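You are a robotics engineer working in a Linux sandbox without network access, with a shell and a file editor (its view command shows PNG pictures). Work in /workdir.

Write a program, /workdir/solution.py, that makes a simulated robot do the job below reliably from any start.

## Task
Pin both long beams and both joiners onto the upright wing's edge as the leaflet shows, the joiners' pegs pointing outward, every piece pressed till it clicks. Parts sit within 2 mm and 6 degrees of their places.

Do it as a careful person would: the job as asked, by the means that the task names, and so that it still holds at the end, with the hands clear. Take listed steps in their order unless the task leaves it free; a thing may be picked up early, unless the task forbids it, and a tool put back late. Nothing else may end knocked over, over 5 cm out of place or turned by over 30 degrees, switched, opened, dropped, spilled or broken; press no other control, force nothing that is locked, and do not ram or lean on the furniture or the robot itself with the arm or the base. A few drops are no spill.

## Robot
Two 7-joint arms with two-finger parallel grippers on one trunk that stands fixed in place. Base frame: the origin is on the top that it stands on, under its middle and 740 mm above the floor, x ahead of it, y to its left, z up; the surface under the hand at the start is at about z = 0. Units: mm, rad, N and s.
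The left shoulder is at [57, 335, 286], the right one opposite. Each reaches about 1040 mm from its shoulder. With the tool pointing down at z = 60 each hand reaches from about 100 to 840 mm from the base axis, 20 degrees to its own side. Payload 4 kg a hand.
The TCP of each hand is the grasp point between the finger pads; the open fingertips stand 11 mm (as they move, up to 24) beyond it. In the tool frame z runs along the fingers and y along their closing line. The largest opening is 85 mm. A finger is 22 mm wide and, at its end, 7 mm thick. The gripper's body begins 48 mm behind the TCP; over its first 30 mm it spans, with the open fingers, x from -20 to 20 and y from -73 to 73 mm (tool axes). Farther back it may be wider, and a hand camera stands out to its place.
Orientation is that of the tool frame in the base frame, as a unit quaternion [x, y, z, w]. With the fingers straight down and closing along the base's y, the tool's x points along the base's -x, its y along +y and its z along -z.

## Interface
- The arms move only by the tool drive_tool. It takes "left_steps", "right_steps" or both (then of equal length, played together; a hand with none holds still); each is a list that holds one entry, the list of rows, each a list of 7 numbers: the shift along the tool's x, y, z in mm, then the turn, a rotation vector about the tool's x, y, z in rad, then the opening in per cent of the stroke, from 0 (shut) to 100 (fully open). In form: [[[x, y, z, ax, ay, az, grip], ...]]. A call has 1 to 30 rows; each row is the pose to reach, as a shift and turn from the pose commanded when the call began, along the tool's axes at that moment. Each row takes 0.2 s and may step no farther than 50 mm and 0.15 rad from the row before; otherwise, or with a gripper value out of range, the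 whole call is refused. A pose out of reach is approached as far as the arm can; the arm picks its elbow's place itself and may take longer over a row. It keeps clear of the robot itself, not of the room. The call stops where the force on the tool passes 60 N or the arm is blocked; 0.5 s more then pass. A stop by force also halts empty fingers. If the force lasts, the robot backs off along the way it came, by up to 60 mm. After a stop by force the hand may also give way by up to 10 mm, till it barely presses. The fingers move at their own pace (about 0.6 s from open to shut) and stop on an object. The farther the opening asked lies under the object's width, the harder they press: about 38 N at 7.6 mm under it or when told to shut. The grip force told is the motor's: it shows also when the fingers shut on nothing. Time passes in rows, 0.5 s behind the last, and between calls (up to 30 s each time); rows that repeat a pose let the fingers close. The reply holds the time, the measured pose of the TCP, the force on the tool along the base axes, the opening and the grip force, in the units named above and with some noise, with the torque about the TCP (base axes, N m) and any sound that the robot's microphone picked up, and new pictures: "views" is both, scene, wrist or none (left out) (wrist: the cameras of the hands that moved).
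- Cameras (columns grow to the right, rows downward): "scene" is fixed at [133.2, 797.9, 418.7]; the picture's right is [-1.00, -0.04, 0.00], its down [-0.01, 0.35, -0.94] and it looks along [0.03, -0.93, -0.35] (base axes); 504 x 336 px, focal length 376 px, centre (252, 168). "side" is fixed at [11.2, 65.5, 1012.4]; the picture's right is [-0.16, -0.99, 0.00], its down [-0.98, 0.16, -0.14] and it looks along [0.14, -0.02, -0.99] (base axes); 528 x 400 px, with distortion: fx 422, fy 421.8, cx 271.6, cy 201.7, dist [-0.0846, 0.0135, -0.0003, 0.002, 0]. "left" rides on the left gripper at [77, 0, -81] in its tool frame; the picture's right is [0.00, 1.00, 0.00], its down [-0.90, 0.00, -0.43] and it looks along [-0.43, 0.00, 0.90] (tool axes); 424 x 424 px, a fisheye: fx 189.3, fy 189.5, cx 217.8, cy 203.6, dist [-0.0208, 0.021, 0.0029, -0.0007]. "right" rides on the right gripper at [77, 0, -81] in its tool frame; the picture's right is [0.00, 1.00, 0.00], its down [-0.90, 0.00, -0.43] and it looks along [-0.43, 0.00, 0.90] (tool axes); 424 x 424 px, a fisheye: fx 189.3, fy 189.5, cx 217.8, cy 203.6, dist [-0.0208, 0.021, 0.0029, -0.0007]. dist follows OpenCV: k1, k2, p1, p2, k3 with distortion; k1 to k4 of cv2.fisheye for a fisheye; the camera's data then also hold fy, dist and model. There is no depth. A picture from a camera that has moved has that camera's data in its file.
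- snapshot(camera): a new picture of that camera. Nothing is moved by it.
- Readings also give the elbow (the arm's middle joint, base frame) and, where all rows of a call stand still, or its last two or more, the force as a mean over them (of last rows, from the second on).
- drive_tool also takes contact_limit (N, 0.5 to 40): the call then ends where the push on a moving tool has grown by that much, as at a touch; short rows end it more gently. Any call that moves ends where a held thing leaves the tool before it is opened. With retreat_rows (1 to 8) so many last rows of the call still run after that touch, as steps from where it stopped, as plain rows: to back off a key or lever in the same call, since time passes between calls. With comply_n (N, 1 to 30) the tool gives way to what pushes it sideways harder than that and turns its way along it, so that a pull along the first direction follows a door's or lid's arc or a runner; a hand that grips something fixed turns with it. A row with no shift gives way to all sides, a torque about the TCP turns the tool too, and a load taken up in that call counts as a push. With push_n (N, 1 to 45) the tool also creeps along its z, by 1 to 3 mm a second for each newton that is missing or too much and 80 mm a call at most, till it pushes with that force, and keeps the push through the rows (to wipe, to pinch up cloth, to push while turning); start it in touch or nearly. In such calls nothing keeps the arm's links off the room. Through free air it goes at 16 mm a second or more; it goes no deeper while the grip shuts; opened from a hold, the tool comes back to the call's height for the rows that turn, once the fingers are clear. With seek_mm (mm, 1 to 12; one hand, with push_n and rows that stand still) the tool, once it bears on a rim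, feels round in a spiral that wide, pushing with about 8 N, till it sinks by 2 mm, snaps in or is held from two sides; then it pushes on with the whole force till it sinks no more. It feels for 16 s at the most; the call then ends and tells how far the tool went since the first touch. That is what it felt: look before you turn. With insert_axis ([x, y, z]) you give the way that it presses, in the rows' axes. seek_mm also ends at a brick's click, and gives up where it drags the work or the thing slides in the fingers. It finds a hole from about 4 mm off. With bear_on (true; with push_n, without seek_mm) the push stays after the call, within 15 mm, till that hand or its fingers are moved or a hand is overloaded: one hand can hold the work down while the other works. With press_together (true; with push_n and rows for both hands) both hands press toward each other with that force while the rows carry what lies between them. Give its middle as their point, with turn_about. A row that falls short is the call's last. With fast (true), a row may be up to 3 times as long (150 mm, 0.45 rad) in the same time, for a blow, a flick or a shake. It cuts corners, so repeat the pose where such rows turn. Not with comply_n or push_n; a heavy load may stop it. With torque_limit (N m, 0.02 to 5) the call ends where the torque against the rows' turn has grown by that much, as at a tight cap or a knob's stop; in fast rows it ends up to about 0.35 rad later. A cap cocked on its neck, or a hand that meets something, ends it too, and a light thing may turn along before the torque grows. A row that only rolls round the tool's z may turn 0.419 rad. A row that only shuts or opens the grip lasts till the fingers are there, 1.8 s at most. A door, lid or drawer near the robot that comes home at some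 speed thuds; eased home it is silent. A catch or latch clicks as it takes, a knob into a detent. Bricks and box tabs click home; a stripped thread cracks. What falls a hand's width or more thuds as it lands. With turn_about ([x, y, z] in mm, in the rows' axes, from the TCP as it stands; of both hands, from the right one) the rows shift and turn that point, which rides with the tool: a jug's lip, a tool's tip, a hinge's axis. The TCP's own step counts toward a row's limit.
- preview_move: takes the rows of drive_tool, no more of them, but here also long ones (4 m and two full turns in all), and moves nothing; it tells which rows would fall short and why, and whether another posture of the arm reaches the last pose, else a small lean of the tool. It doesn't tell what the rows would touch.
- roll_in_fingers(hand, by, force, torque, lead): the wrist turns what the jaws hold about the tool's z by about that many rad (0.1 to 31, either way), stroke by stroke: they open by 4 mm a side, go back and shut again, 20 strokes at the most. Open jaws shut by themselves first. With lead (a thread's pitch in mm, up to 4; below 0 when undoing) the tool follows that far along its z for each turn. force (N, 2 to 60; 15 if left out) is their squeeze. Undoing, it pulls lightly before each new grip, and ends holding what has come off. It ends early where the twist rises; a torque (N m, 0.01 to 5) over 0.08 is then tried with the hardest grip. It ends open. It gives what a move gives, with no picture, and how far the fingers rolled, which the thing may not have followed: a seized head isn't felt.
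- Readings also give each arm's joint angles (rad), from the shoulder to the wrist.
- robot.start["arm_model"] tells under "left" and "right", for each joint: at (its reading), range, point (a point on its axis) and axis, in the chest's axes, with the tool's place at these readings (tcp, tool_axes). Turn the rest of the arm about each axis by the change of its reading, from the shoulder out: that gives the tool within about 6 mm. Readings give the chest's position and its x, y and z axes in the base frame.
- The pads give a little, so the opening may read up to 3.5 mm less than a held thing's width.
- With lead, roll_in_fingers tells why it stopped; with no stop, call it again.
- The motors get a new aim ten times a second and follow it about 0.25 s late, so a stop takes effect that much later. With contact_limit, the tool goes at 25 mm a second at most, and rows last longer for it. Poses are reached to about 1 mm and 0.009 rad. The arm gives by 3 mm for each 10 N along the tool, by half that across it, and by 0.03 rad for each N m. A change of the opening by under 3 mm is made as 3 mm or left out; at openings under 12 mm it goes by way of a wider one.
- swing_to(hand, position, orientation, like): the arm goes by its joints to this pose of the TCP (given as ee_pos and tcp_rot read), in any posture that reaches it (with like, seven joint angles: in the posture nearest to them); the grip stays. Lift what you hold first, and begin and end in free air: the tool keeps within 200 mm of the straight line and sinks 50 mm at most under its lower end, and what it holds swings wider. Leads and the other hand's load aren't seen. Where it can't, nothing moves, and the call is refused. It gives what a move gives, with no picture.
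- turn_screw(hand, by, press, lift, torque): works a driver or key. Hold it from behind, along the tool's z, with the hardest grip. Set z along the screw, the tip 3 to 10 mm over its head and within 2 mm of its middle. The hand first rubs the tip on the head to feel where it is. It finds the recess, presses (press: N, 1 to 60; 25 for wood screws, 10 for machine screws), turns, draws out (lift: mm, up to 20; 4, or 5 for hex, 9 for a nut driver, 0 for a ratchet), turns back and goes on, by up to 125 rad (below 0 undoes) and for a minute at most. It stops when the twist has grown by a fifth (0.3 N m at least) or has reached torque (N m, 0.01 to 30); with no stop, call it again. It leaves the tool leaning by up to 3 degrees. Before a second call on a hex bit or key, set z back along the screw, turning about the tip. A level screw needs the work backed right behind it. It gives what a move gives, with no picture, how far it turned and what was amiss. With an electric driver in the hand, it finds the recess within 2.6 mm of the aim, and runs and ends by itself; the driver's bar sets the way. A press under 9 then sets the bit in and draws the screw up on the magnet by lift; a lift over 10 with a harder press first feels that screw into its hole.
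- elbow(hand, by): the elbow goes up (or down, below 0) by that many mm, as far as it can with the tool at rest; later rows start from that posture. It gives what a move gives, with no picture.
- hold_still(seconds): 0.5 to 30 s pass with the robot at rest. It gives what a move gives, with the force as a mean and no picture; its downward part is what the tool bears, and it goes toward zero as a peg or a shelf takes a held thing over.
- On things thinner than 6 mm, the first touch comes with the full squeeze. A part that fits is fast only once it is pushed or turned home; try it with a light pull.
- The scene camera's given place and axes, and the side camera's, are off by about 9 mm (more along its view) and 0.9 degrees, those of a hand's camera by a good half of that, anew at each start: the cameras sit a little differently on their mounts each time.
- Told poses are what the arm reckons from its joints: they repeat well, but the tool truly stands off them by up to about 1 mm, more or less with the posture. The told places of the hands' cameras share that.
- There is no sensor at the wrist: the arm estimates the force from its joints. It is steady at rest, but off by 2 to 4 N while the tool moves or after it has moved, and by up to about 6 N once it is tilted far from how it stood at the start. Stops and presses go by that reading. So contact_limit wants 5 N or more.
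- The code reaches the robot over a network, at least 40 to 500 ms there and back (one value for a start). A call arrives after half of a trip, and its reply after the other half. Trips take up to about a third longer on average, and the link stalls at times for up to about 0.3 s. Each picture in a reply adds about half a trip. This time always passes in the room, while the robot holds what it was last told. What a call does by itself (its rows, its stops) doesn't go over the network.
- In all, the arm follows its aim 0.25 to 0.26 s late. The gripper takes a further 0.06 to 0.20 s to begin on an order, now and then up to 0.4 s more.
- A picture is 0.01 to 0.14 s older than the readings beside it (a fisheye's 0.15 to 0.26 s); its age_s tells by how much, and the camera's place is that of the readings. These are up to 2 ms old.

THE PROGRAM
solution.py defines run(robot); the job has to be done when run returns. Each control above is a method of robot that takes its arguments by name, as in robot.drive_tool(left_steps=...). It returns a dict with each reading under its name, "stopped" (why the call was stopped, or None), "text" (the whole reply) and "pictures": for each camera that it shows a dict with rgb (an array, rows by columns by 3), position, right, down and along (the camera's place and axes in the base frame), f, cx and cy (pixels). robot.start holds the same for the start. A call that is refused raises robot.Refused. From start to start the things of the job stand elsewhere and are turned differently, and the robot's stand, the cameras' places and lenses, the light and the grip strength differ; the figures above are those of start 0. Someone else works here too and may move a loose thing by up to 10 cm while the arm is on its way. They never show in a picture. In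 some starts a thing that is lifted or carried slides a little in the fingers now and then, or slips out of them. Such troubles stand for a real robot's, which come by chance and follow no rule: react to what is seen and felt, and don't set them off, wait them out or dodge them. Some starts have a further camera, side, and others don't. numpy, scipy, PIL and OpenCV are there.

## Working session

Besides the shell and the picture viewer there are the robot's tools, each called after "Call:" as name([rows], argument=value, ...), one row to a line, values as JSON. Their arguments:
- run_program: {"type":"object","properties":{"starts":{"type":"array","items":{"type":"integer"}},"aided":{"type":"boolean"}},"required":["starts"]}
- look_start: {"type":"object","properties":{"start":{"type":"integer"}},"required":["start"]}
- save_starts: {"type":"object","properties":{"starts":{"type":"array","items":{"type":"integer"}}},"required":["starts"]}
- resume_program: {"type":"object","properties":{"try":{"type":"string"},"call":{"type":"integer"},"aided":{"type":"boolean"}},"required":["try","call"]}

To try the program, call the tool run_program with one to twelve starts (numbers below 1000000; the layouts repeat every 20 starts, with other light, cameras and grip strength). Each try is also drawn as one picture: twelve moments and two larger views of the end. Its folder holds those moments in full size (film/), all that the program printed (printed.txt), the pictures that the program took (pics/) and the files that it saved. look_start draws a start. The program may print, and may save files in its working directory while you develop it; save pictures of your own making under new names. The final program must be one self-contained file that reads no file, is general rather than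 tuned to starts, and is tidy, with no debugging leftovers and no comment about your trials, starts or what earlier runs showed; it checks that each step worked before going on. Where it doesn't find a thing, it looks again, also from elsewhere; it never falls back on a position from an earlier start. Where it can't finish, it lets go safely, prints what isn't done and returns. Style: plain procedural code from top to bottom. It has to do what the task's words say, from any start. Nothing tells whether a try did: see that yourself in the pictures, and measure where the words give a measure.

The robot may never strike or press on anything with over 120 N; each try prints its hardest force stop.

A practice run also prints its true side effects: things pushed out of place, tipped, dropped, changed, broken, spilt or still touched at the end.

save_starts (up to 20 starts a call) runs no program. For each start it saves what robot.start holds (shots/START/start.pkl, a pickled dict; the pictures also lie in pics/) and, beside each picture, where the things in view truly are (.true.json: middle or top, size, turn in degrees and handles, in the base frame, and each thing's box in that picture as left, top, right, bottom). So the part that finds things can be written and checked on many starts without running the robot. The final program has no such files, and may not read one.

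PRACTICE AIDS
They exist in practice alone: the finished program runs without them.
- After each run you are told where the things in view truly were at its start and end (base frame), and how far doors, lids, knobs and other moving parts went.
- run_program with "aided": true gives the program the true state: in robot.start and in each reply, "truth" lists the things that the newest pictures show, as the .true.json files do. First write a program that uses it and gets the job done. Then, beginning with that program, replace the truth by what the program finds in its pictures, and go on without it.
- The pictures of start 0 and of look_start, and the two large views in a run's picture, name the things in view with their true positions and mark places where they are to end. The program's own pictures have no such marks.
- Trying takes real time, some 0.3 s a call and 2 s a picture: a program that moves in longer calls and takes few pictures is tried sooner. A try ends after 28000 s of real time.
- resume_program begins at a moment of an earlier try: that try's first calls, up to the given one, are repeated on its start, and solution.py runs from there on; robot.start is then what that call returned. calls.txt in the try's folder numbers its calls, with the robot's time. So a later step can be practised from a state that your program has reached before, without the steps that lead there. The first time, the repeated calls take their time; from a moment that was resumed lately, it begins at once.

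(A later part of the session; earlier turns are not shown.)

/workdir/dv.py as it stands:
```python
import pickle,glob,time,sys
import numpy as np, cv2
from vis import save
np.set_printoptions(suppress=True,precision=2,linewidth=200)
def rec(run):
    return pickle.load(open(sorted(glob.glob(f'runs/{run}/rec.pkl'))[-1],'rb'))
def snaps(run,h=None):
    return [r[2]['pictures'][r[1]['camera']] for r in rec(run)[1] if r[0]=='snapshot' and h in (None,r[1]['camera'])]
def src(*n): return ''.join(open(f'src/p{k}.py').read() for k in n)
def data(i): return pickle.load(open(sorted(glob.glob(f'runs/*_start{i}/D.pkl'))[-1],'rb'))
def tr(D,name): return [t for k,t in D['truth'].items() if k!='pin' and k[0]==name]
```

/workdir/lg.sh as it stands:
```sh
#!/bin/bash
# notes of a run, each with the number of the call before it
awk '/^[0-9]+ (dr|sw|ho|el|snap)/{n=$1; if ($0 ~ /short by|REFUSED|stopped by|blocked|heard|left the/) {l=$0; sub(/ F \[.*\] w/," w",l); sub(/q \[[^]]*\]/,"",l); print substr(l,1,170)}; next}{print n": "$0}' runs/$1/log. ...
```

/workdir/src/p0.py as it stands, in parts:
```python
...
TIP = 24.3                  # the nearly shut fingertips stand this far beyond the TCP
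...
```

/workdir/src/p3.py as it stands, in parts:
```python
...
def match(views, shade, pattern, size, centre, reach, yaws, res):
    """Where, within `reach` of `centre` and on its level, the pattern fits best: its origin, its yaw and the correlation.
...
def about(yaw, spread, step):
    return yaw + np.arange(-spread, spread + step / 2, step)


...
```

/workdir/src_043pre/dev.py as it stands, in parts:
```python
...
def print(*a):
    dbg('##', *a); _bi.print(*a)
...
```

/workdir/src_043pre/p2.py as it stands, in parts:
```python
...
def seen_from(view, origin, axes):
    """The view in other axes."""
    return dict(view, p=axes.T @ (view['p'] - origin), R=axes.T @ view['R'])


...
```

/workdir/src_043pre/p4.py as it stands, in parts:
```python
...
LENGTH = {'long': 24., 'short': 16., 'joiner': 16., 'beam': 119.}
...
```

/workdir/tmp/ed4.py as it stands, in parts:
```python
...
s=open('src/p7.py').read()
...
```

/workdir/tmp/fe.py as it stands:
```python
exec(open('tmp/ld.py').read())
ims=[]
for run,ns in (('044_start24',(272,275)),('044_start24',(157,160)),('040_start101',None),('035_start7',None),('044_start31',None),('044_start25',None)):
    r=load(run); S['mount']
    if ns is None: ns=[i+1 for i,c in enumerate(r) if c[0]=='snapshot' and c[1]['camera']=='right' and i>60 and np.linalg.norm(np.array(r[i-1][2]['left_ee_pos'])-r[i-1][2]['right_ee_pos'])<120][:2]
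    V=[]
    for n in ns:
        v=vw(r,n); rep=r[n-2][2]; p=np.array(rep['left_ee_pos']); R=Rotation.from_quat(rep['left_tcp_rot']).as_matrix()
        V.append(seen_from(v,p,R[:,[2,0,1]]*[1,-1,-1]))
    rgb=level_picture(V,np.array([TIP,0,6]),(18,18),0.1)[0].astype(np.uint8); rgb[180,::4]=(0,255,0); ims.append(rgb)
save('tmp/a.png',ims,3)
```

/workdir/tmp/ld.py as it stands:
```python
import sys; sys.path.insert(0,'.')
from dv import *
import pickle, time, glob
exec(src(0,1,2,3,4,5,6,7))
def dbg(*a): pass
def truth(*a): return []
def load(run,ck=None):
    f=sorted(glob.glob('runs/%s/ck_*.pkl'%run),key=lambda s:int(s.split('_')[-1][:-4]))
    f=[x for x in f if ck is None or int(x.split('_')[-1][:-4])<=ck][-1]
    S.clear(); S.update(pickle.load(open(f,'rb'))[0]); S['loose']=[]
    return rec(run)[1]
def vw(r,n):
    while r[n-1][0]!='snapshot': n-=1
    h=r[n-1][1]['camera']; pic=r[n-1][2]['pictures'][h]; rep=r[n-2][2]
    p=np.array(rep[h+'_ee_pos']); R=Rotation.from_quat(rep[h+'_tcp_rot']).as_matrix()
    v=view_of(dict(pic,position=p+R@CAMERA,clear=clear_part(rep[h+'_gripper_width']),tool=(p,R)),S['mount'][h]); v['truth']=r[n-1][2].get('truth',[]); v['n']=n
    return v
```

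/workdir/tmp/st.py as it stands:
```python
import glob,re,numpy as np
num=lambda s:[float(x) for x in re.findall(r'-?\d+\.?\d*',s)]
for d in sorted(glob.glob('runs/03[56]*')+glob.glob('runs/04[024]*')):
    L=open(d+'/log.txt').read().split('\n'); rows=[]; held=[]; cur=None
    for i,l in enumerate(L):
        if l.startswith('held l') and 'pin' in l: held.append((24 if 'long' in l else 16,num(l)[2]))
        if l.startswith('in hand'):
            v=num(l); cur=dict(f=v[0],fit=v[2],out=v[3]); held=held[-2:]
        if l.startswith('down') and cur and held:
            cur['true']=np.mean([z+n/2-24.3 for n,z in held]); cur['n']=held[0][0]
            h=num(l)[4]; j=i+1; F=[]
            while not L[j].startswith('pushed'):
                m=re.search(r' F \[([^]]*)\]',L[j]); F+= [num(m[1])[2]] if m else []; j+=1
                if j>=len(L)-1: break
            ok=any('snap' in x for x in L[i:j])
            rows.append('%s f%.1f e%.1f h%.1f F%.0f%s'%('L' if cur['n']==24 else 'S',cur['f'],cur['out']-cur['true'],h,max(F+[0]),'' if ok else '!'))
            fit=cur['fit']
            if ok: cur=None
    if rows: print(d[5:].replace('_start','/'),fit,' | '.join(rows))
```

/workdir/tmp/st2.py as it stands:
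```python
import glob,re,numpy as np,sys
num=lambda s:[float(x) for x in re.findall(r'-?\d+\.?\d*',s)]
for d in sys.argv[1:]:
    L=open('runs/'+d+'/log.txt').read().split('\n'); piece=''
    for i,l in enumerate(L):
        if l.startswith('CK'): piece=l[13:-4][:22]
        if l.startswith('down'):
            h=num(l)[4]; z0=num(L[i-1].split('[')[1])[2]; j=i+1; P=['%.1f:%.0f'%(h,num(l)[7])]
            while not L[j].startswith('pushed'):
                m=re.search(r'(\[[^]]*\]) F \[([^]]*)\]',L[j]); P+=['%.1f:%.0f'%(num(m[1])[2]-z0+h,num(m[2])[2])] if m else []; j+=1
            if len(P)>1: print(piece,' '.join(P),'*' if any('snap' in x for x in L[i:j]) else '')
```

```bash
cd /workdir; cat tmp/z.py; python tmp/z.py 044_start28 388 41 6 25 2601 2604 2607 2613 2616; ./lg.sh 044_start31 | grep -v fits | tail -50 | cut -c1-200
```

```text
import sys; sys.path.insert(0,'.')
from dv import *
# zoomed top views: run x y z half n1 n2 ...
exec(src(0,1,2,3,4))
run=sys.argv[1]; x,y,z,h=map(float,sys.argv[2:6]); r=rec(run)[1]; ims=[]
for n in map(int,sys.argv[6:]):
    while r[n-1][0]!='snapshot': n-=1
    v=view_of(r[n-1][2]['pictures'][r[n-1][1]['camera']],np.zeros(6))
    a=np.linspace(h,-h,400); P=np.stack(np.broadcast_arrays(x+a[:,None],y+a[None],z),-1)
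    im=resample(v,P); cv2.putText(im,str(n),(5,20),0,0.7,(255,0,0),2); ims.append(im)
save('tmp/a.png',ims,3)
2378: reseat 0 [ 0.2 0. 0.3 2.5 -0. 0.6 0.1] [-0.8 0. 0. 2.5 -0. 0.6 1.4] False
2378: low swing 90
2383: rough [146.3 460.1 8. ] -30 -0.63
2383: rough [133.3 378.1 46. ] -120 -0.66
2391: beam tray (array([ 231.54905937,-360.23120158,9. ]),(-89.99999999999994)) 0.93 [('beam tray',[230,-360,7],-90,0)]
2391: rough [ 206.6 -413.5 46. ] -110 0.01
2391: reseat 0.01 [ 0.4 -0. 0.2 2.5 0. 0.7 -2. ] [-0.3 0.3 0. 2.5 0. 0.4 -2.9] False
2391: low swing 90
2398: elbow 153 [-1.3 0.9 -1.5 2.5 1.2 1.1 2. ]
2404: joiner [ 199. -423.7 12.5] -95.4 0 -0.07 True 0.77 [(J[198,-430,13],-177,90)]
2404: joiner [ 201.3 -422.1 46. ] -85 0 -0.08 False 0.97 []
2407: beam tray (array([ 230.04905937,-360.73120158,9. ]),(-89.99999999999994)) 0.89 [('beam tray',[230,-360,7],-90,0)]
2407: rough [ 198.6 -437.5 12.5] -270 -0
2416: joiner [ 200.3 -436.6 12.5] -250.8 0 -0.1 True 0.85 [(J[198,-430,13],-177,90)]
2416: joiner [ 198. -429.1 12.5] -434.6 0 -0.09 False 1.12 [(J[198,-430,13],-177,90)]
2416: elbow 165 [ 0.1 1. 1.7 2.5 -1.1 1.2 -1.9]
2417: reseat -0.08 [-0.3 0.3 0.7 2.5 -0.5 0.4 -2.8] [ 0.5 -0. 0. 2.5 0. 0.7 -2. ] False
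2417: low swing 210
2422: beam tray (array([ 231.54905937,-359.73120158,9. ]),(-89.99999999999994)) 0.8 [('beam tray',[230,-360,7],-90,0)]
2422: rough [ 222.8 -328.2 46. ] 10 -0.25
2422: rough [ 232.8 -327.2 46. ] -180 -0.21
2425: beam tray (array([ 231.54905937,-359.73120158,9. ]),(-89.99999999999994)) 0.91 [('beam tray',[230,-360,7],-90,0)]
2425: rough [ 196.3 -319.9 12.5] -100 -0.17
2425: rough [ 196.3 -328.9 16. ] -270 -0.19
2428: beam tray (array([ 231.04905937,-360.79671882,9. ]),(-89.99999999999994)) 0.79 [('beam tray',[230,-360,7],-90,0)]
2428: rough [ 206.6 -433.9 12.5] -170 -0.15
2428: rough [ 236.6 -405.9 46. ] -180 -0.28
2431: rough [ 204.3 -422.1 12.5] -80 -0.23
2431: rough [ 226.3 -237.1 46. ] 0 -0.25
2431: reseat -0.03 [ 0.2 -0. 0.2 2.5 0. 0.7 -0. ] [ 1.4 -0. 0. 2.5 0. 0.7 -1.9] False
2431: low swing 210
2436: rough [ 189.8 -215.7 46. ] -180 -0.28
2436: rough [ 188.8 -216.7 46. ] -180 -0.25
2439: rough [ 225.2 -212.8 46. ] -260 -0.33
2439: rough [ 222.2 -190.8 46. ] 90 -0.26
2442: rough [216.4 -9.8 46. ] 90 -0.26
2442: rough [216.4 -8.8 46. ] 90 -0.23
2445: rough [417.2 -52.5 20. ] 80 -0.41
2445: rough [222.2 -10.5 46. ] 90 -0.37
2448: rough [278.6 197.9 16. ] -270 -0.49
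2448: rough [198.6 107.9 46. ] 90 -0.52
2451: rough [236.6 298.8 46. ] -270 -0.41
2451: rough [247.6 287.8 46. ] -270 -0.41
2454: rough [207.2 459.2 46. ] 10 -0.49
2454: rough [214.2 460.2 46. ] -190 -0.48
2454: TROUBLE no joiner is to be found
2454: ## Stopped,since no joiner is to be found. Not done: the left joiner.
2456 drR 5037 7 [299.4,275,319.3] w 16.8 right hand out of reach,approached as far as the arm can: row 5 (row 5: joint 4,6 at its end (1 is at the shoulder); shor
2457 drR 5038 3 [298.8,272,327.9] w 16.8 q right hand out of reach,approached as far as the arm can: row 1 (row 1: joint 4,6 at its end (1 is at the shoulder); sh
2458 drR 5039 2 [298.8,272,327.8] w 16.8 q right hand out of reach,approached as far as the arm can: row 1 (row 1: joint 4,6 at its end (1 is at the shoulder); sh
```

```bash
cd /workdir; cp tmp/a.png tmp/b.png; python tmp/z.py 044_start31 198 -430 12 25 2391 2401 2404 2407 2413 2416; cp tmp/a.png tmp/c.png; python tmp/fe.py; python - <<'E'
import cv2,numpy as np
a=[cv2.imread('tmp/%s.png'%n) for n in 'bc']
print([x.shape for x in a])
cv2.imwrite('tmp/b.png',cv2.resize(np.vstack(a),None,fx=0.7,fy=0.7))
E
```

```text
[(800, 1200, 3), (800, 1200, 3)]
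```

View /workdir/tmp/b.png

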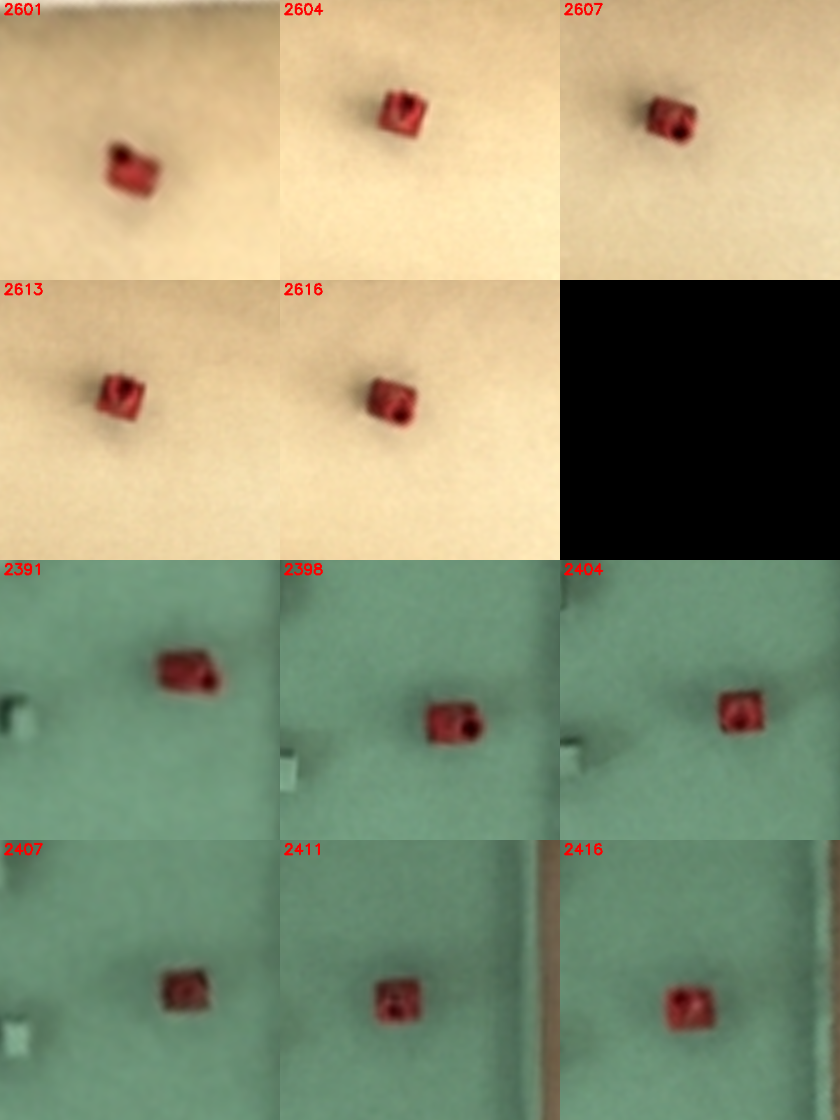

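View /workdir/tmp/a.png

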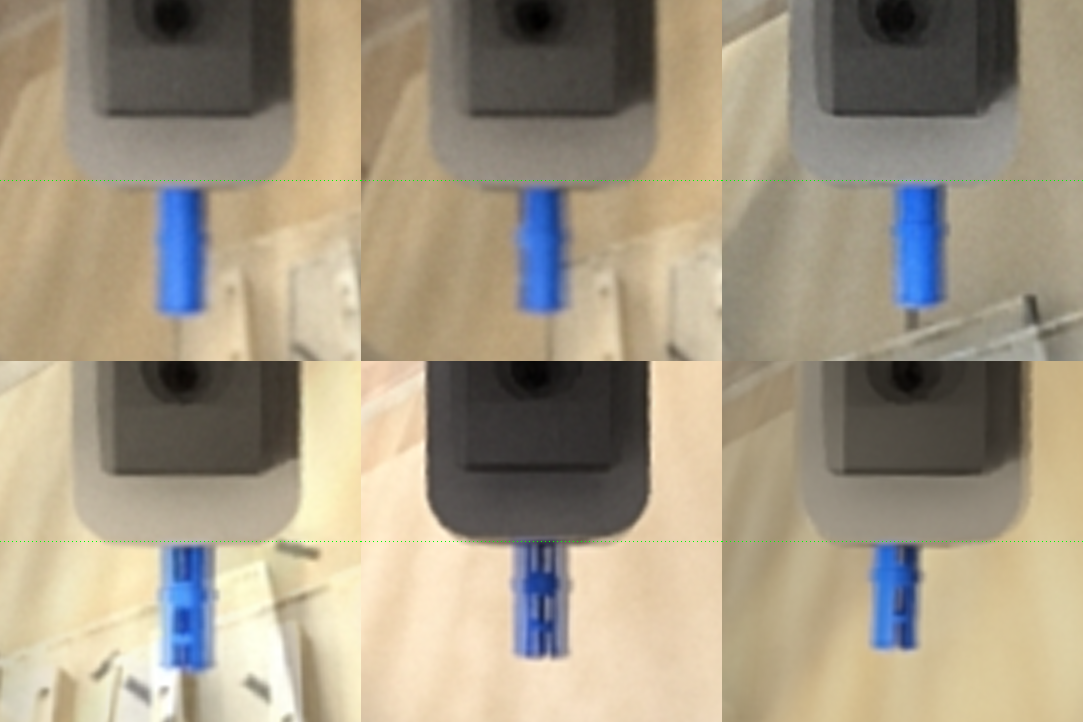

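```bash
cd /workdir; cat > tmp/fe2.py <<'E'
exec(open('tmp/ld.py').read())
import re
D=[]
for d in sorted(glob.glob('runs/03[2356]*')+glob.glob('runs/04[024]*')):
    run=d[5:]
    try: r=load(run)
    except Exception as e: print(run,e); continue
    L=open(d+'/log.txt').read().split('\n'); snaps=[]
    for l in L:
        m=re.match(r'(\d+) snap',l)
        if m: snaps.append(int(m[1]))
        if l.startswith('in hand'):
            V=[];T=[]
            for n in snaps[-2:]:
                v=vw(r,n); rep=r[n-2][2]; p=np.array(rep['left_ee_pos']); R=Rotation.from_quat(rep['left_tcp_rot']).as_matrix()
                V.append({k:x for k,x in seen_from(v,p,R[:,[2,0,1]]*[1,-1,-1]).items() if k!='truth'})
                for t in v['truth']:
                    dd=R.T@(t['centre']-p)
                    if 'pin' in t['name'] and t['size'][0]<30 and np.linalg.norm(dd-[0,0,TIP])<20: T.append([24 if 'long' in t['name'] else 16,*dd])
            if T: D.append((run,snaps[-1],V,np.mean(T,0)))
    print(run,len(D),end='; ',flush=True)
pickle.dump(D,open('tmp/fe.pkl','wb'))
E
time python tmp/fe2.py
```

```text
032_start1 6; 032_start3 12; 032_start4 17; 032_start5 23; 032_start6 29; 032_start7 34; 032_start8 40; 032_start9 41; 033_start13 47; 033_start15 54; 033_start18 56; 033_start19 63; 033_start3 69; 033_start4 75; 033_start7 79; 033_start9 85; 035_start10 91; 035_start11 95; 035_start18 97; 035_start2 101; 035_start7 109; 035_start9 113; 036_start11 119; 036_start12 125; 036_start14 131; 036_start16 137; 036_start17 143; 036_start18 144; 036_start2 150; 036_start9 156; 040_start101 162; 040_start103 168; 040_start107 174; 040_start114 180; 040_start115 186; 040_start118 187; 040_start119 188; 040_start18 195; 042_start107 199; 042_start113 206; 042_start118 212; 042_start119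 218; 042_start207 224; 042_start215 230; 042_start218 236; 042_start219 242; 044_start21 248; 044_start24 259; 044_start25 265; 044_start26 271; 044_start28 277; 044_start31 284; 
real	0m8.797s
user	0m6.840s
sys	0m1.987s
```

```bash
cd /workdir; cat > tmp/fe3.py <<'E'
exec(open('tmp/ld.py').read())
D=pickle.load(open('tmp/fe.pkl','rb'))
def edginess(rgb):
    smooth=cv2.GaussianBlur(np.log(np.maximum(rgb,0)+25),(0,0),2.5)
    return np.sqrt(np.linalg.norm(np.gradient(smooth,axis=(0,1)),axis=(0,3))*10)
def finger_edges(a,b):
    beyond=np.hypot(np.maximum(a+5,0),np.maximum(np.abs(b)-6,0))-5
    return (np.abs(beyond)<0.4)|(np.abs(a+7.1)<0.4)&(np.abs(b)<7), (a>-11)&(np.abs(beyond)<2)&(np.abs(b)>4.5)|(np.abs(a+7.1)<2.5)&(np.abs(b)<5)
rows=[]
for run,n,V,T in D:
    kind='long' if T[0]==24 else 'short'
    f0,_,s0=match(V,coolness,finger_end,(14,14),np.array([TIP,0,6]),(1.5,3),[0.],0.1)
    f1,_,s1=match(V,edginess,finger_edges,(14,14),np.array([TIP,0,6]),(2.5,3),[0.],0.1)
    tip,yaw,score=match(V,coolness,pin_end,(8,6),f1*[1,1,0]+[LENGTH[kind]-7,0,0],10,about(0,30,3),0.2)
    tip,yaw,score=match(V,coolness,pin_end,(8,6),tip,1,about(yaw,3,0.5),0.1)
    ta=T[3]+T[0]/2*np.cos(np.radians(yaw))-TIP; tb=-T[1]+T[0]/2*np.sin(np.radians(yaw))
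    rows.append((run,n,f0[0]-TIP,f0[1],s0,f1[0]-TIP,f1[1],s1,(tip-f0)[0]-ta,(tip-f0)[1]-tb,(tip-f1)[0]-ta,(tip-f1)[1]-tb,score,yaw,tip[0]-TIP-ta,tip[1]-tb))
pickle.dump(rows,open('tmp/fe3.pkl','wb'))
import itertools
for run,g in itertools.groupby(rows,key=lambda r:r[0]):
    a=np.array([r[2:] for r in g]); ok=a[:,10]>0.7
    if ok.any(): print(run.replace('_start','/').ljust(8),len(a),'old f %.1f %.1f s%.2f new f %.1f %.1f s%.2f(min %.2f) | err old %.1f %.1f new %.1f %.1f'%(*a[ok].mean(0)[:6],a[:,5].min(),*a[ok].mean(0)[6:10]),'worst new',np.abs(a[ok][:,8:10]).max(0).round(1))
a=np.array([r[2:] for r in rows]); a=a[a[:,10]>0.7]; print(np.median(a,0).round(2),a.std(0).round(2))
E
time python tmp/fe3.py
```

```text
032/1    6 old f 0.1 1.5 s0.79 new f 0.2 1.2 s0.75(min 0.71) | err old 0.5 -1.5 new 0.4 -1.1 worst new [0.7 1.3]
032/3    6 old f 0.4 1.1 s0.91 new f 0.8 0.8 s0.82(min 0.80) | err old -0.1 -0.4 new -0.4 -0.2 worst new [0.9 0.5]
032/4    5 old f 0.7 0.8 s0.92 new f 0.9 0.7 s0.83(min 0.81) | err old -0.4 -0.3 new -0.6 -0.1 worst new [0.9 0.3]
032/5    6 old f 1.1 1.2 s0.95 new f 1.3 1.1 s0.89(min 0.87) | err old -0.6 -0.4 new -0.8 -0.3 worst new [1.2 0.6]
032/6    6 old f 1.0 0.0 s0.77 new f 1.3 -0.3 s0.73(min 0.71) | err old -0.2 -0.1 new -0.5 0.2 worst new [0.7 0.4]
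032/7    5 old f -1.2 1.0 s0.66 new f 0.8 0.6 s0.63(min 0.61) | err old 1.7 -0.6 new -0.3 -0.1 worst new [0.9 0.4]
032/8    6 old f 0.8 1.3 s0.82 new f 1.0 0.9 s0.77(min 0.73) | err old -0.2 -0.8 new -0.4 -0.3 worst new [0.8 0.8]
032/9    1 old f 0.4 0.4 s0.89 new f 0.5 0.1 s0.83(min 0.83) | err old -0.8 0.0 new -0.9 0.3 worst new [0.9 0.3]
033/13   6 old f 0.1 -0.3 s0.92 new f 0.4 -0.5 s0.85(min 0.82) | err old -0.4 0.4 new -0.7 0.5 worst new [0.9 0.8]
033/15   7 old f -0.2 0.7 s0.90 new f 0.0 0.5 s0.80(min 0.79) | err old 0.1 0.1 new -0.0 0.3 worst new [0.3 0.8]
033/18   2 old f 1.4 0.8 s0.90 new f 1.7 0.6 s0.84(min 0.83) | err old -0.4 -0.1 new -0.8 0.1 worst new [0.9 0.3]
033/19   7 old f 1.3 0.8 s0.97 new f 1.4 0.7 s0.80(min 0.78) | err old -0.4 -0.4 new -0.5 -0.3 worst new [0.7 0.6]
033/3    6 old f 0.2 0.3 s0.92 new f 0.5 0.1 s0.83(min 0.81) | err old -0.3 -0.2 new -0.6 -0.0 worst new [1.  0.5]
033/4    6 old f 0.9 0.6 s0.93 new f 1.1 0.5 s0.86(min 0.85) | err old -0.4 -0.2 new -0.7 -0.1 worst new [0.9 0.3]
033/7    4 old f -0.9 1.0 s0.68 new f 0.7 0.5 s0.65(min 0.63) | err old 1.2 -0.3 new -0.3 0.1 worst new [0.4 0.3]
033/9    6 old f 0.1 0.9 s0.84 new f 0.2 0.6 s0.81(min 0.79) | err old -0.6 0.0 new -0.8 0.3 worst new [1.4 0.6]
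035/10   6 old f 0.9 0.5 s0.84 new f 1.2 0.2 s0.81(min 0.80) | err old 0.4 -0.4 new 0.1 -0.2 worst new [0.4 0.5]
035/11   4 old f 0.4 1.3 s0.91 new f 0.6 1.1 s0.85(min 0.83) | err old -0.5 -0.6 new -0.6 -0.3 worst new [1.  0.6]
035/18   2 old f 1.5 1.0 s0.87 new f 2.1 0.7 s0.78(min 0.76) | err old 0.4 -0.3 new -0.2 -0.0 worst new [0.3 0.1]
035/2    4 old f 0.7 -0.4 s0.92 new f 0.9 -0.6 s0.84(min 0.80) | err old -0.5 0.5 new -0.7 0.7 worst new [0.9 1.1]
035/7    8 old f -0.6 1.3 s0.68 new f 0.6 0.9 s0.67(min 0.63) | err old 0.8 -0.7 new -0.4 -0.2 worst new [0.8 0.6]
035/9    4 old f 0.0 0.4 s0.83 new f 0.2 0.1 s0.80(min 0.79) | err old -0.7 0.1 new -0.9 0.4 worst new [1.2 0.7]
036/11   6 old f 0.4 0.9 s0.91 new f 0.6 0.7 s0.86(min 0.83) | err old -0.1 -0.3 new -0.3 -0.1 worst new [0.5 0.7]
036/12   6 old f 0.2 0.7 s0.83 new f 0.4 0.4 s0.79(min 0.77) | err old 0.1 -0.4 new -0.1 -0.1 worst new [0.5 0.2]
036/14   6 old f -0.2 0.5 s0.98 new f 0.0 0.5 s0.81(min 0.79) | err old 0.1 -0.4 new -0.0 -0.4 worst new [0.4 0.9]
036/16   6 old f 0.2 0.4 s0.92 new f 0.5 0.2 s0.86(min 0.84) | err old -0.3 -0.2 new -0.6 0.0 worst new [0.9 0.7]
036/17   6 old f -0.3 2.6 s0.92 new f -0.3 2.4 s0.79(min 0.77) | err old 0.7 -1.4 new 0.6 -1.3 worst new [1.  1.7]
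036/18   1 old f 1.5 1.0 s0.89 new f 1.9 0.8 s0.82(min 0.82) | err old -0.1 0.2 new -0.5 0.4 worst new [0.5 0.4]
036/2    6 old f 0.6 -0.6 s0.92 new f 0.8 -0.8 s0.84(min 0.81) | err old -0.2 0.3 new -0.4 0.5 worst new [0.7 0.9]
036/9    6 old f -0.2 0.7 s0.83 new f -0.0 0.4 s0.81(min 0.78) | err old -0.6 -0.1 new -0.8 0.2 worst new [1.  0.5]
040/101  6 old f -1.1 1.1 s0.62 new f 0.9 0.1 s0.53(min 0.49) | err old 1.2 -0.7 new -0.8 0.3 worst new [1.1 0.5]
040/103  6 old f 0.7 1.5 s0.75 new f 1.0 1.1 s0.74(min 0.70) | err old 0.1 -0.6 new -0.2 -0.3 worst new [0.4 0.6]
040/107  6 old f -0.4 -0.4 s0.94 new f -0.3 -0.5 s0.78(min 0.75) | err old -0.2 0.2 new -0.3 0.3 worst new [0.6 0.6]
040/114  6 old f 0.7 1.5 s0.94 new f 0.8 1.3 s0.77(min 0.74) | err old 0.0 -1.0 new -0.0 -0.8 worst new [0.5 1. ]
040/115  6 old f 0.3 0.5 s0.90 new f 0.6 0.3 s0.83(min 0.79) | err old -0.2 -0.5 new -0.4 -0.2 worst new [0.8 0.4]
040/118  1 old f 0.7 0.2 s0.81 new f 0.8 -0.2 s0.73(min 0.73) | err old -0.4 -0.3 new -0.5 0.1 worst new [0.5 0.1]
040/119  1 old f 0.7 0.3 s0.84 new f 0.9 0.0 s0.79(min 0.79) | err old -0.2 -0.1 new -0.4 0.2 worst new [0.4 0.2]
040/18   7 old f 1.5 1.1 s0.88 new f 2.2 0.8 s0.82(min 0.80) | err old 0.2 0.2 new -0.5 0.4 worst new [1.  0.8]
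042/107  4 old f -0.4 -0.2 s0.95 new f -0.2 -0.3 s0.80(min 0.78) | err old -0.3 0.0 new -0.4 0.2 worst new [0.8 0.2]
042/113  7 old f -0.5 1.1 s0.73 new f -0.3 0.8 s0.59(min 0.58) | err old 0.5 -1.3 new 0.3 -0.9 worst new [0.7 1.3]
042/118  6 old f 0.4 0.3 s0.81 new f 0.6 -0.0 s0.74(min 0.71) | err old -0.4 -0.1 new -0.5 0.2 worst new [0.7 0.4]
042/119  6 old f 0.8 0.8 s0.85 new f 0.9 0.5 s0.78(min 0.69) | err old -0.7 -0.1 new -0.8 0.2 worst new [1.1 0.6]
042/207  6 old f 1.0 0.9 s0.89 new f 1.2 0.7 s0.78(min 0.76) | err old -0.3 -0.2 new -0.5 0.1 worst new [1.  0.4]
042/215  6 old f 0.5 0.5 s0.88 new f 0.7 0.1 s0.80(min 0.74) | err old -0.3 -0.1 new -0.5 0.3 worst new [0.7 0.8]
042/218  6 old f -0.8 0.5 s0.96 new f -0.5 0.3 s0.84(min 0.82) | err old -0.2 -0.0 new -0.5 0.1 worst new [0.9 0.2]
042/219  6 old f 0.4 1.3 s0.79 new f 0.8 1.0 s0.76(min 0.72) | err old -0.1 -0.6 new -0.4 -0.3 worst new [0.5 0.5]
044/21   6 old f 1.2 0.4 s0.91 new f 1.3 0.2 s0.78(min 0.72) | err old -0.5 0.5 new -0.7 0.7 worst new [1.1 0.8]
044/24   11 old f 0.1 0.6 s0.69 new f 0.7 0.1 s0.61(min 0.56) | err old 0.1 -0.0 new -0.6 0.5 worst new [0.8 0.8]
044/25   6 old f 0.0 1.5 s0.69 new f 0.6 1.1 s0.64(min 0.62) | err old 0.2 -0.7 new -0.3 -0.3 worst new [0.7 0.7]
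044/26   6 old f 0.1 1.3 s0.70 new f 0.6 0.8 s0.73(min 0.70) | err old 0.0 -0.7 new -0.5 -0.2 worst new [0.7 0.7]
044/28   6 old f 0.6 0.6 s0.74 new f 0.8 0.2 s0.67(min 0.63) | err old -0.1 -0.3 new -0.3 0.2 worst new [0.5 0.5]
044/31   7 old f -0.1 -0.1 s0.97 new f 0.0 -0.2 s0.88(min 0.86) | err old -0.6 -0.1 new -0.7 -0.1 worst new [1.1 0.4]
[ 0.3   0.75  0.88  0.7   0.5   0.8  -0.13 -0.27 -0.44  0.01  0.97  0.    0.25  0.44] [0.68 0.61 0.1  0.57 0.59 0.09 0.58 0.49 0.4  0.48 0.02 0.6  0.61 0.45]
real	1m13.562s
user	1m7.018s
sys	0m7.422s
```

```bash
cd /workdir; python tmp/st.py | cut -c1-260; python tmp/st2.py 044_start24 044_start21 042_start113 040_start101 035_start7 | cut -c1-250
```

```text
035/10 0.84 L f0.8 e0.4 h4.6 F8 | L f0.8 e0.2 h5.2 F9 | S f1.0 e-0.0 h1.4 F12 | S f1.0 e0.1 h4.6 F10 | S f0.8 e0.5 h7.3 F0! | S f0.8 e0.5 h1.0 F13 | S f0.9 e0.2 h4.3 F10
035/11 0.91 L f0.7 e-0.4 h5.8 F10 | L f0.3 e-0.3 h4.7 F12 | S f0.4 e-0.7 h1.6 F18 | S f0.4 e-0.2 h5.8 F12
035/18 0.88 L f1.5 e0.2 h5.8 F10
035/2 0.93 L f0.7 e-0.3 h5.4 F11 | L f0.8 e-0.2 h5.0 F13 | S f0.8 e-0.1 h1.1 F14 | S f0.6 e-0.1 h5.5 F12
035/7 0.69 L f-1.5 e1.5 h2.8 F10 | L f-1.5 e1.9 h3.6 F10 | S f-1.1 e1.2 h4.2 F11 | S f-0.2 e0.1 h5.7 F9 | S f0.0 e0.3 h0.8 F14 | S f0.2 e0.2 h1.0 F14
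035/9 0.83 L f-0.1 e-0.6 h5.7 F10 | L f0.1 e-0.6 h4.9 F9 | S f0.1 e-0.2 h6.0 F9 | S f-0.1 e-0.6 h1.6 F13
036/11 0.92 L f0.5 e-0.3 h4.5 F12 | L f0.5 e0.1 h5.4 F12 | S f0.3 e-0.3 h1.5 F16 | S f0.3 e-0.1 h5.9 F13 | S f0.3 e-0.3 h1.3 F17 | S f0.5 e-0.2 h5.7 F12
036/12 0.84 L f0.3 e0.2 h4.4 F9 | L f-0.1 e0.3 h5.2 F6 | S f0.5 e-0.0 h1.2 F11 | S f0.0 e0.1 h5.5 F9 | S f0.5 e-0.3 h1.3 F13 | S f0.0 e-0.1 h6.0 F10
036/14 0.98 L f-0.2 e0.2 h4.5 F12 | L f-0.3 e0.1 h4.6 F12 | S f-0.3 e-0.1 h4.7 F13 | S f-0.2 e-0.2 h5.5 F12 | S f0.0 e0.2 h1.0 F16 | S f0.0 e0.0 h1.2 F16
036/16 0.92 L f0.1 e0.0 h6.0 F10 | L f0.4 e-0.2 h5.0 F10 | S f0.0 e-0.5 h2.0 F15 | S f0.2 e-0.6 h1.7 F14 | S f0.1 e-0.5 h5.9 F10 | S f0.2 e-0.4 h6.5 F0! | S f0.2 e-0.4 h6.1 F10
036/17 0.92 L f-0.3 e0.5 h5.2 F10 | L f-0.4 e0.7 h3.6 F10 | S f-0.2 e0.4 h0.7 F13 | S f-0.5 e0.8 h4.1 F10 | S f-0.4 e0.7 h0.7 F14 | S f-0.2 e0.5 h4.2 F9
036/18 0.89 L f1.5 e-0.0 h5.9 F11
036/2 0.92 L f0.5 e0.1 h5.4 F10 | L f0.5 e-0.3 h5.2 F11 | S f0.5 e-0.1 h4.5 F11 | S f0.6 e-0.3 h1.1 F15 | S f0.6 e-0.3 h4.5 F12 | S f0.8 e-0.0 h0.7 F13
036/9 0.82 L f-0.4 e-0.4 h5.9 F9 | L f-0.1 e-0.1 h4.7 F10 | S f-0.2 e-0.3 h8.2 F0! | S f-0.2 e-0.3 h1.5 F13 | S f-0.3 e-0.8 h6.2 F9 | S f-0.2 e-0.8 h1.8 F12 | S f-0.3 e-0.4 h5.2 F10
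040/101 0.59 L f-1.5 e1.4 h3.1 F11 | L f1.0 e-0.3 h4.8 F8 | S f-1.5 e1.7 h6.0 F14 | S f-1.5 e1.3 h4.0 F10 | S f-1.5 e1.2 h4.0 F10 | S f-1.5 e1.5 h0.9 F13
040/103 0.75 L f0.8 e0.0 h5.5 F7 | L f0.7 e-0.1 h5.4 F8 | S f0.6 e-0.2 h4.7 F8 | S f0.6 e-0.1 h1.4 F11 | S f0.8 e-0.1 h1.4 F11 | S f0.9 e-0.2 h5.5 F7
040/107 0.94 L f-0.5 e-0.2 h4.7 F10 | L f-0.4 e-0.3 h5.8 F10 | S f-0.5 e-0.2 h5.9 F9 | S f-0.5 e-0.5 h1.6 F13 | S f-0.3 e-0.2 h6.4 F0! | S f-0.3 e-0.2 h5.9 F9 | S f-0.5 e-0.4 h1.0 F13
040/114 0.94 L f0.7 e0.0 h5.8 F11 | L f0.8 e0.1 h4.7 F10 | S f0.9 e-0.1 h1.3 F12 | S f0.5 e0.0 h5.9 F11 | S f0.7 e-0.0 h4.5 F10 | S f0.8 e0.1 h1.5 F13
040/115 0.9 L f0.6 e-0.3 h4.5 F8 | L f0.4 e-0.1 h4.6 F8 | S f0.2 e-0.3 h5.9 F12 | S f0.2 e0.1 h1.2 F15 | S f0.4 e-0.0 h7.6 F0! | S f0.4 e-0.0 h1.2 F15 | S f0.3 e-0.3 h5.7 F10
040/118 0.81 L f0.7 e-0.5 h4.8 F10
040/119 0.84 L f0.7 e-0.1 h6.0 F10
040/18 0.88 L f1.5 e0.4 h5.5 F10 | L f1.5 e0.2 h5.4 F11 | S f1.5 e0.5 h5.4 F9 | S f1.5 e-0.2 h1.4 F16 | S f1.5 e0.3 h4.8 F10 | S f1.5 e-0.0 h1.1 F14
042/107 0.94 L f-0.4 e-0.2 h5.6 F9 | L f-0.3 e-0.2 h5.9 F9 | S f-0.5 e-0.4 h1.2 F14 | S f-0.3 e-0.5 h5.6 F11
042/113 0.73 L f-0.5 e0.3 h5.8 F8 | L f-0.5 e0.6 h5.3 F9 | S f-0.3 e0.6 h5.5 F9 | S f-0.4 e0.6 h0.7 F12 | S f-0.8 e0.1 h5.4 F8 | S f-0.6 e0.5 h0.6 F12
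042/118 0.82 L f0.6 e-0.2 h5.2 F8 | L f0.4 e-0.2 h5.6 F9 | S f0.5 e-0.4 h4.9 F10 | S f0.6 e-0.8 h6.5 F0! | S f0.6 e-0.8 h8.3 F0! | S f0.6 e-0.8 h8.1 F0! | S f0.6 e-0.8 h6.2 F11 | S f0.2 e-0.1 h1.1 F14 | S f0.3 e-0.0 h1.2 F15
042/119 0.86 L f0.8 e-0.5 h7.9 F0! | L f0.8 e-0.5 h5.7 F9 | L f0.9 e-0.6 h6.0 F10 | S f0.5 e-0.3 h1.4 F12 | S f0.8 e-0.4 h6.2 F11 | S f1.0 e-0.9 h6.3 F9 | S f0.5 e-0.8 h1.6 F12
042/207 0.88 L f1.0 e-0.1 h5.6 F10 | L f0.8 e-0.3 h6.1 F10 | S f1.1 e-0.1 h6.1 F8 | S f1.0 e-0.5 h7.9 F0! | S f1.0 e-0.5 h8.0 F0! | S f1.0 e-0.5 h8.2 F0! | S f1.0 e-0.5 h8.0 F0! | S f1.0 e-0.5 h1.4 F12 | S f1.1 e-0.6 h5.5 F10 | S f1.1 e-0.2 h1.4 F14
042/215 0.88 L f0.6 e-0.0 h4.6 F10 | L f0.3 e0.0 h4.8 F11 | S f0.7 e-0.5 h6.0 F12 | S f0.7 e-0.5 h1.8 F13 | S f0.5 e-0.4 h7.6 F0! | S f0.5 e-0.4 h1.6 F13 | S f0.4 e-0.5 h5.3 F10
042/218 0.96 L f-0.7 e0.0 h5.7 F10 | L f-0.9 e-0.1 h5.8 F9 | S f-0.6 e-0.7 h5.1 F10 | S f-0.9 e-0.4 h5.8 F8 | S f-0.7 e-0.5 h1.4 F14 | S f-0.8 e-0.4 h1.5 F14
042/219 0.78 L f0.3 e0.5 h4.1 F9 | L f0.7 e-0.1 h6.0 F10 | S f0.5 e-0.3 h1.3 F13 | S f0.4 e-0.2 h5.9 F10 | S f0.4 e-0.3 h5.9 F10 | S f0.4 e0.0 h1.1 F12
044/21 0.9 L f1.2 e-0.5 h5.5 F10 | L f1.2 e0.2 h5.5 F10 | S f1.1 e-0.1 h5.9 F10 | S f1.1 e-0.4 h5.8 F10 | S f1.1 e-0.6 h1.1 F14 | S f1.3 e-0.6 h1.3 F14
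044/24 0.66 L f0.5 e-0.3 h4.8 F11 | L f-1.5 e2.0 h5.2 F19! | L f-1.5 e2.0 h4.7 F19! | L f-1.5 e2.0 h3.8 F18!
044/25 0.68 L f-0.3 e0.5 h5.6 F9 | L f0.1 e0.3 h5.2 F9 | S f0.0 e-0.2 h4.9 F8 | S f0.1 e0.3 h4.5 F11
044/26 0.7 L f0.1 e-0.2 h5.8 F12 | L f0.1 e0.0 h5.5 F13 | S f-0.1 e0.1 h5.8 F13 | S f0.2 e-0.3 h1.4 F17 | S f0.1 e0.3 h5.5 F14 | S f0.0 e-0.1 h0.9 F16
044/28 0.77 L f0.7 e-0.6 h7.3 F0! | L f0.7 e-0.6 h7.5 F0! | L f0.7 e-0.6 h7.2 F0! | L f0.7 e-0.6 h7.7 F0! | L f0.7 e-0.6 h7.0 F0! | L f0.7 e-0.6 h7.2 F0! | L f0.7 e-0.6 h9.3 F0! | L f0.7 e-0.6 h7.1 F10 | L f0.6 e-0.2 h5.1 F9 | S f0.7 e-0.3 h5.9 F11 | S f0.6 e-
044/31 0.97 L f-0.2 e-0.5 h6.2 F10 | L f-0.2 e-0.3 h5.7 F9 | S f-0.1 e-0.3 h6.0 F10 | S f-0.3 e-0.5 h1.7 F14 | S f-0.1 e-0.7 h6.4 F0! | S f-0.1 e-0.7 h8.2 F0! | S f-0.1 e-0.7 h6.7 F11 | S f0.1 e-0.6 h1.8 F15
left long pi 4.8:2 4.9:2 4.7:5 4.4:7 4.3:8 3.4:10 3.1:11 3.1:11 1.0:6 *
right long pin 5.2:2 5.2:4 5.2:4 5.2:6 5.2:9 5.6:11 5.6:14 5.6:14 5.6:16 5.0:18 4.9:18 4.4:19 
right long pin 4.7:2 4.6:4 4.6:4 4.6:7 4.5:9 4.5:12 4.4:14 4.4:14 4.5:16 3.8:17 3.6:18 2.7:19 
right long pin 3.8:1 3.7:3 3.7:3 3.6:6 3.6:8 3.5:11 3.5:10 3.4:13 3.1:15 -0.2:9 -0.2:11 -0.2:14 -0.3:16 -0.3:16 -0.4:18 
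left long pi 5.5:1 5.5:3 5.1:5 5.0:6 3.9:6 3.4:7 3.1:8 2.6:10 0.3:6 *
right long pin 5.5:1 5.5:3 5.2:4 5.2:4 4.9:6 4.7:7 3.5:7 3.2:9 3.0:10 0.0:6 *
short pin left of the  5.9:2 6.0:3 5.6:6 5.4:6 4.9:8 4.9:8 3.7:8 3.7:8 2.9:10 2.9:10 -0.2:7 *
short pin right of the 5.8:2 5.8:3 5.5:5 5.5:5 5.1:8 4.0:7 3.7:8 3.4:10 3.1:10 -0.2:7 *
lower beam 1.2:-0 1.1:2 1.1:5 1.1:5 1.0:8 1.0:10 0.9:12 0.9:12 0.8:15 0.7:17 0.9:20 0.9:20 0.9:22 0.1:24 *
right joiner 1.3:4 1.3:6 1.2:8 1.4:9 1.4:9 1.3:11 1.3:13 1.2:15 1.2:15 0.0:15 *
left short pin in the  1.1:1 1.0:4 1.0:6 1.0:6 0.9:9 0.8:12 0.7:14 0.7:14 -0.6:14 *
right short pin in the 1.3:3 1.2:5 1.1:8 1.1:8 1.0:10 1.0:12 0.9:14 0.8:14 -0.3:13 *
upper beam 1.3:2 1.2:4 1.2:6 1.2:6 1.1:9 1.1:11 1.0:13 0.9:13 0.9:15 0.9:17 0.8:20 0.8:20 0.8:22 -0.1:22 *
left joiner -0.2:2 -0.0:2 -1.0:2 -1.4:4 -1.5:5 -1.8:8 -1.9:11 -1.9:11 -1.9:13 -2.0:16 -2.0:18 -2.0:18 -2.0:21 -2.0:24 -2.1:26 
left joiner 6.0:1 5.9:3 5.9:3 5.8:6 5.5:9 5.2:9 4.8:12 -0.2:1 -0.7:2 -1.4:2 -1.8:4 -1.7:4 -1.8:6 -1.9:9 -1.9:9 -2.0:13 -2.0:15 -2.1:18 -2.1:18 -1.9:21 -2.0:24 -2.1:26 
left joiner 0.2:2 0.0:3 -0.4:6 -0.5:6 -0.7:9 -0.8:12 -0.8:12 -0.9:15 -1.0:17 -1.0:20 -1.0:20 -1.1:23 -1.1:25 
left joiner 0.3:3 -0.8:2 -1.7:2 -1.5:1 -1.9:4 -2.0:8 -2.0:8 -2.1:10 -2.1:12 -2.2:15 -2.2:15 -2.2:18 -2.4:20 -2.4:22 -2.4:26 
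left joiner 0.3:2 -0.6:2 -1.5:1 -2.0:4 -2.1:5 -2.2:8 -2.3:10 -2.3:11 -2.3:14 -2.4:16 -2.4:19 -2.4:19 -2.5:21 -2.3:24 -2.4:26 
left joiner 0.1:2 -0.8:2 -1.3:3 -1.3:3 -1.4:4 -1.5:7 -1.6:10 -1.6:12 -1.6:12 -1.7:14 -1.8:17 -1.9:20 -1.9:20 -1.9:22 -2.1:24 
left joiner 0.1:2 -1.0:2 -1.0:2 -1.5:3 -1.6:6 -1.6:6 -1.7:9 -1.7:12 -1.7:12 -1.8:13 -1.8:16 -1.9:19 -1.9:22 -1.6:22 -1.7:24 -1.8:26 
left joiner 0.3:3 0.2:4 -0.0:7 -0.0:7 -0.2:10 -0.3:12 -0.3:12 -0.5:14 -1.3:15 *
left long pi 5.8:-0 5.8:1 5.5:3 5.5:3 4.9:5 4.4:4 4.1:5 3.7:7 3.4:8 0.5:4 *
right long pin 5.3:2 5.2:3 5.0:4 5.0:4 4.5:6 4.4:6 4.1:7 3.0:8 2.9:7 2.5:9 2.5:9 -0.8:4 *
short pin left of the  5.5:1 5.7:2 5.3:4 5.3:4 4.7:6 4.5:6 3.7:7 3.2:8 3.2:8 2.7:9 0.1:4 *
short pin right of the 0.7:1 0.7:2 0.7:4 0.6:6 0.6:8 0.6:8 0.4:10 0.3:12 -0.7:12 *
lower beam 1.6:4 1.6:4 1.5:6 1.4:8 1.4:8 1.4:10 1.3:12 1.2:14 1.1:15 0.9:16 0.0:18 *
right joiner 1.2:1 1.1:2 1.1:4 1.1:6 1.1:6 1.1:8 1.0:9 1.0:11 1.0:11 0.9:13 -0.3:14 *
left short pin in the  5.4:-1 5.5:1 5.1:2 5.0:3 4.6:5 4.5:6 3.5:6 3.0:7 2.9:8 0.2:4 *
right short pin in the 0.6:0 0.6:1 0.5:3 0.5:5 0.4:6 0.4:8 0.4:8 0.3:10 0.2:12 -0.9:12 *
upper beam 2.4:4 2.3:5 2.3:8 2.2:9 2.2:9 2.2:11 2.2:13 2.1:15 2.1:15 2.1:17 2.0:19 1.9:21 1.9:21 0.8:21 *
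left joiner 1.5:1 1.4:4 1.4:6 1.3:8 1.3:8 1.2:10 1.1:13 0.0:13 *
left long pi 3.1:1 3.2:1 3.0:3 2.9:6 2.9:6 2.2:8 2.0:8 1.4:11 -0.9:4 *
right long pin 4.8:0 4.8:0 4.8:3 4.8:6 4.7:5 4.5:7 3.8:7 3.6:8 1.0:4 *
short pin left of the  6.0:2 6.0:4 6.0:4 6.0:7 6.0:10 6.0:12 5.9:14 5.9:14 1.9:4 1.8:7 1.7:9 1.6:9 1.4:12 -2.1:7 *
short pin right of the 4.0:2 4.0:4 3.8:6 3.4:6 2.9:7 2.3:8 1.9:9 1.6:10 1.5:10 -1.7:6 *
lower beam 0.8:3 0.7:4 0.6:6 0.6:9 0.6:9 0.5:12 0.2:15 0.2:15 0.2:18 0.1:20 0.1:22 -0.8:24 *
right joiner 0.8:4 0.7:6 0.7:6 0.6:8 0.6:11 0.5:13 0.5:13 0.5:15 -0.5:15 *
left short pin in the  4.0:1 4.0:2 3.8:5 3.0:6 2.9:6 2.3:9 2.1:9 1.4:10 -0.7:6 *
right short pin in the 0.9:1 -0.1:1 -0.2:3 -0.2:3 -0.3:6 -0.4:8 -0.6:10 -0.6:10 -0.6:12 -1.6:13 *
upper beam 0.7:2 0.6:4 0.6:6 0.5:8 0.5:11 0.5:13 0.5:13 0.4:16 0.4:18 0.0:21 0.0:21 0.0:23 -0.6:23 *
left joiner 0.7:4 0.6:5 0.4:6 -0.3:8 -0.4:8 -1.3:6 -1.5:8 -2.4:8 -2.4:8 -3.3:9 -3.4:11 -3.5:13 -3.8:14 -3.9:14 -4.0:17 -4.1:20 -4.1:20 -4.1:22 -4.1:25 
left joiner 0.3:5 0.3:7 0.2:9 0.2:9 0.1:12 0.0:15 -1.2:14 *
left long pi 2.8:1 2.8:1 2.8:4 2.4:7 2.3:8 1.9:9 1.5:10 1.4:10 -1.1:6 *
right long pin 3.6:2 3.6:3 3.4:4 2.7:6 2.7:6 1.7:6 1.2:8 0.9:9 0.8:10 -2.1:5 *
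short pin left of the  4.2:2 4.1:3 3.9:6 2.9:6 2.9:6 2.4:8 1.9:9 1.4:11 -0.6:6 *
short pin right of the 5.7:2 5.7:2 5.4:4 5.3:4 4.8:6 3.9:6 3.7:7 3.0:8 2.7:9 -0.2:5 *
lower beam 1.2:1 1.1:4 1.1:6 1.1:6 0.9:9 0.8:13 0.7:16 0.7:16 0.7:19 0.6:22 0.5:24 0.3:24 -0.7:25 *
right joiner 1.1:2 1.0:4 0.9:6 0.9:6 0.8:9 0.8:11 0.7:13 0.7:13 0.6:16 -0.4:16 *
left short pin in the  0.8:2 0.7:4 0.6:8 0.6:8 0.7:11 0.6:14 -0.9:14 *
right short pin in the 1.0:5 1.0:4 0.9:6 0.8:9 0.8:11 0.8:11 0.7:14 -0.4:14 *
upper beam  1.2:3 1.1:5 1.0:8 1.0:8 1.0:10 1.3:13 1.2:16 1.2:15 1.1:18 1.1:21 1.0:24 0.9:24 0.3:24 *
left joiner  1.4:2 1.3:4 1.2:7 1.2:7 1.2:10 1.1:12 1.3:15 1.3:15 0.2:15 *
```

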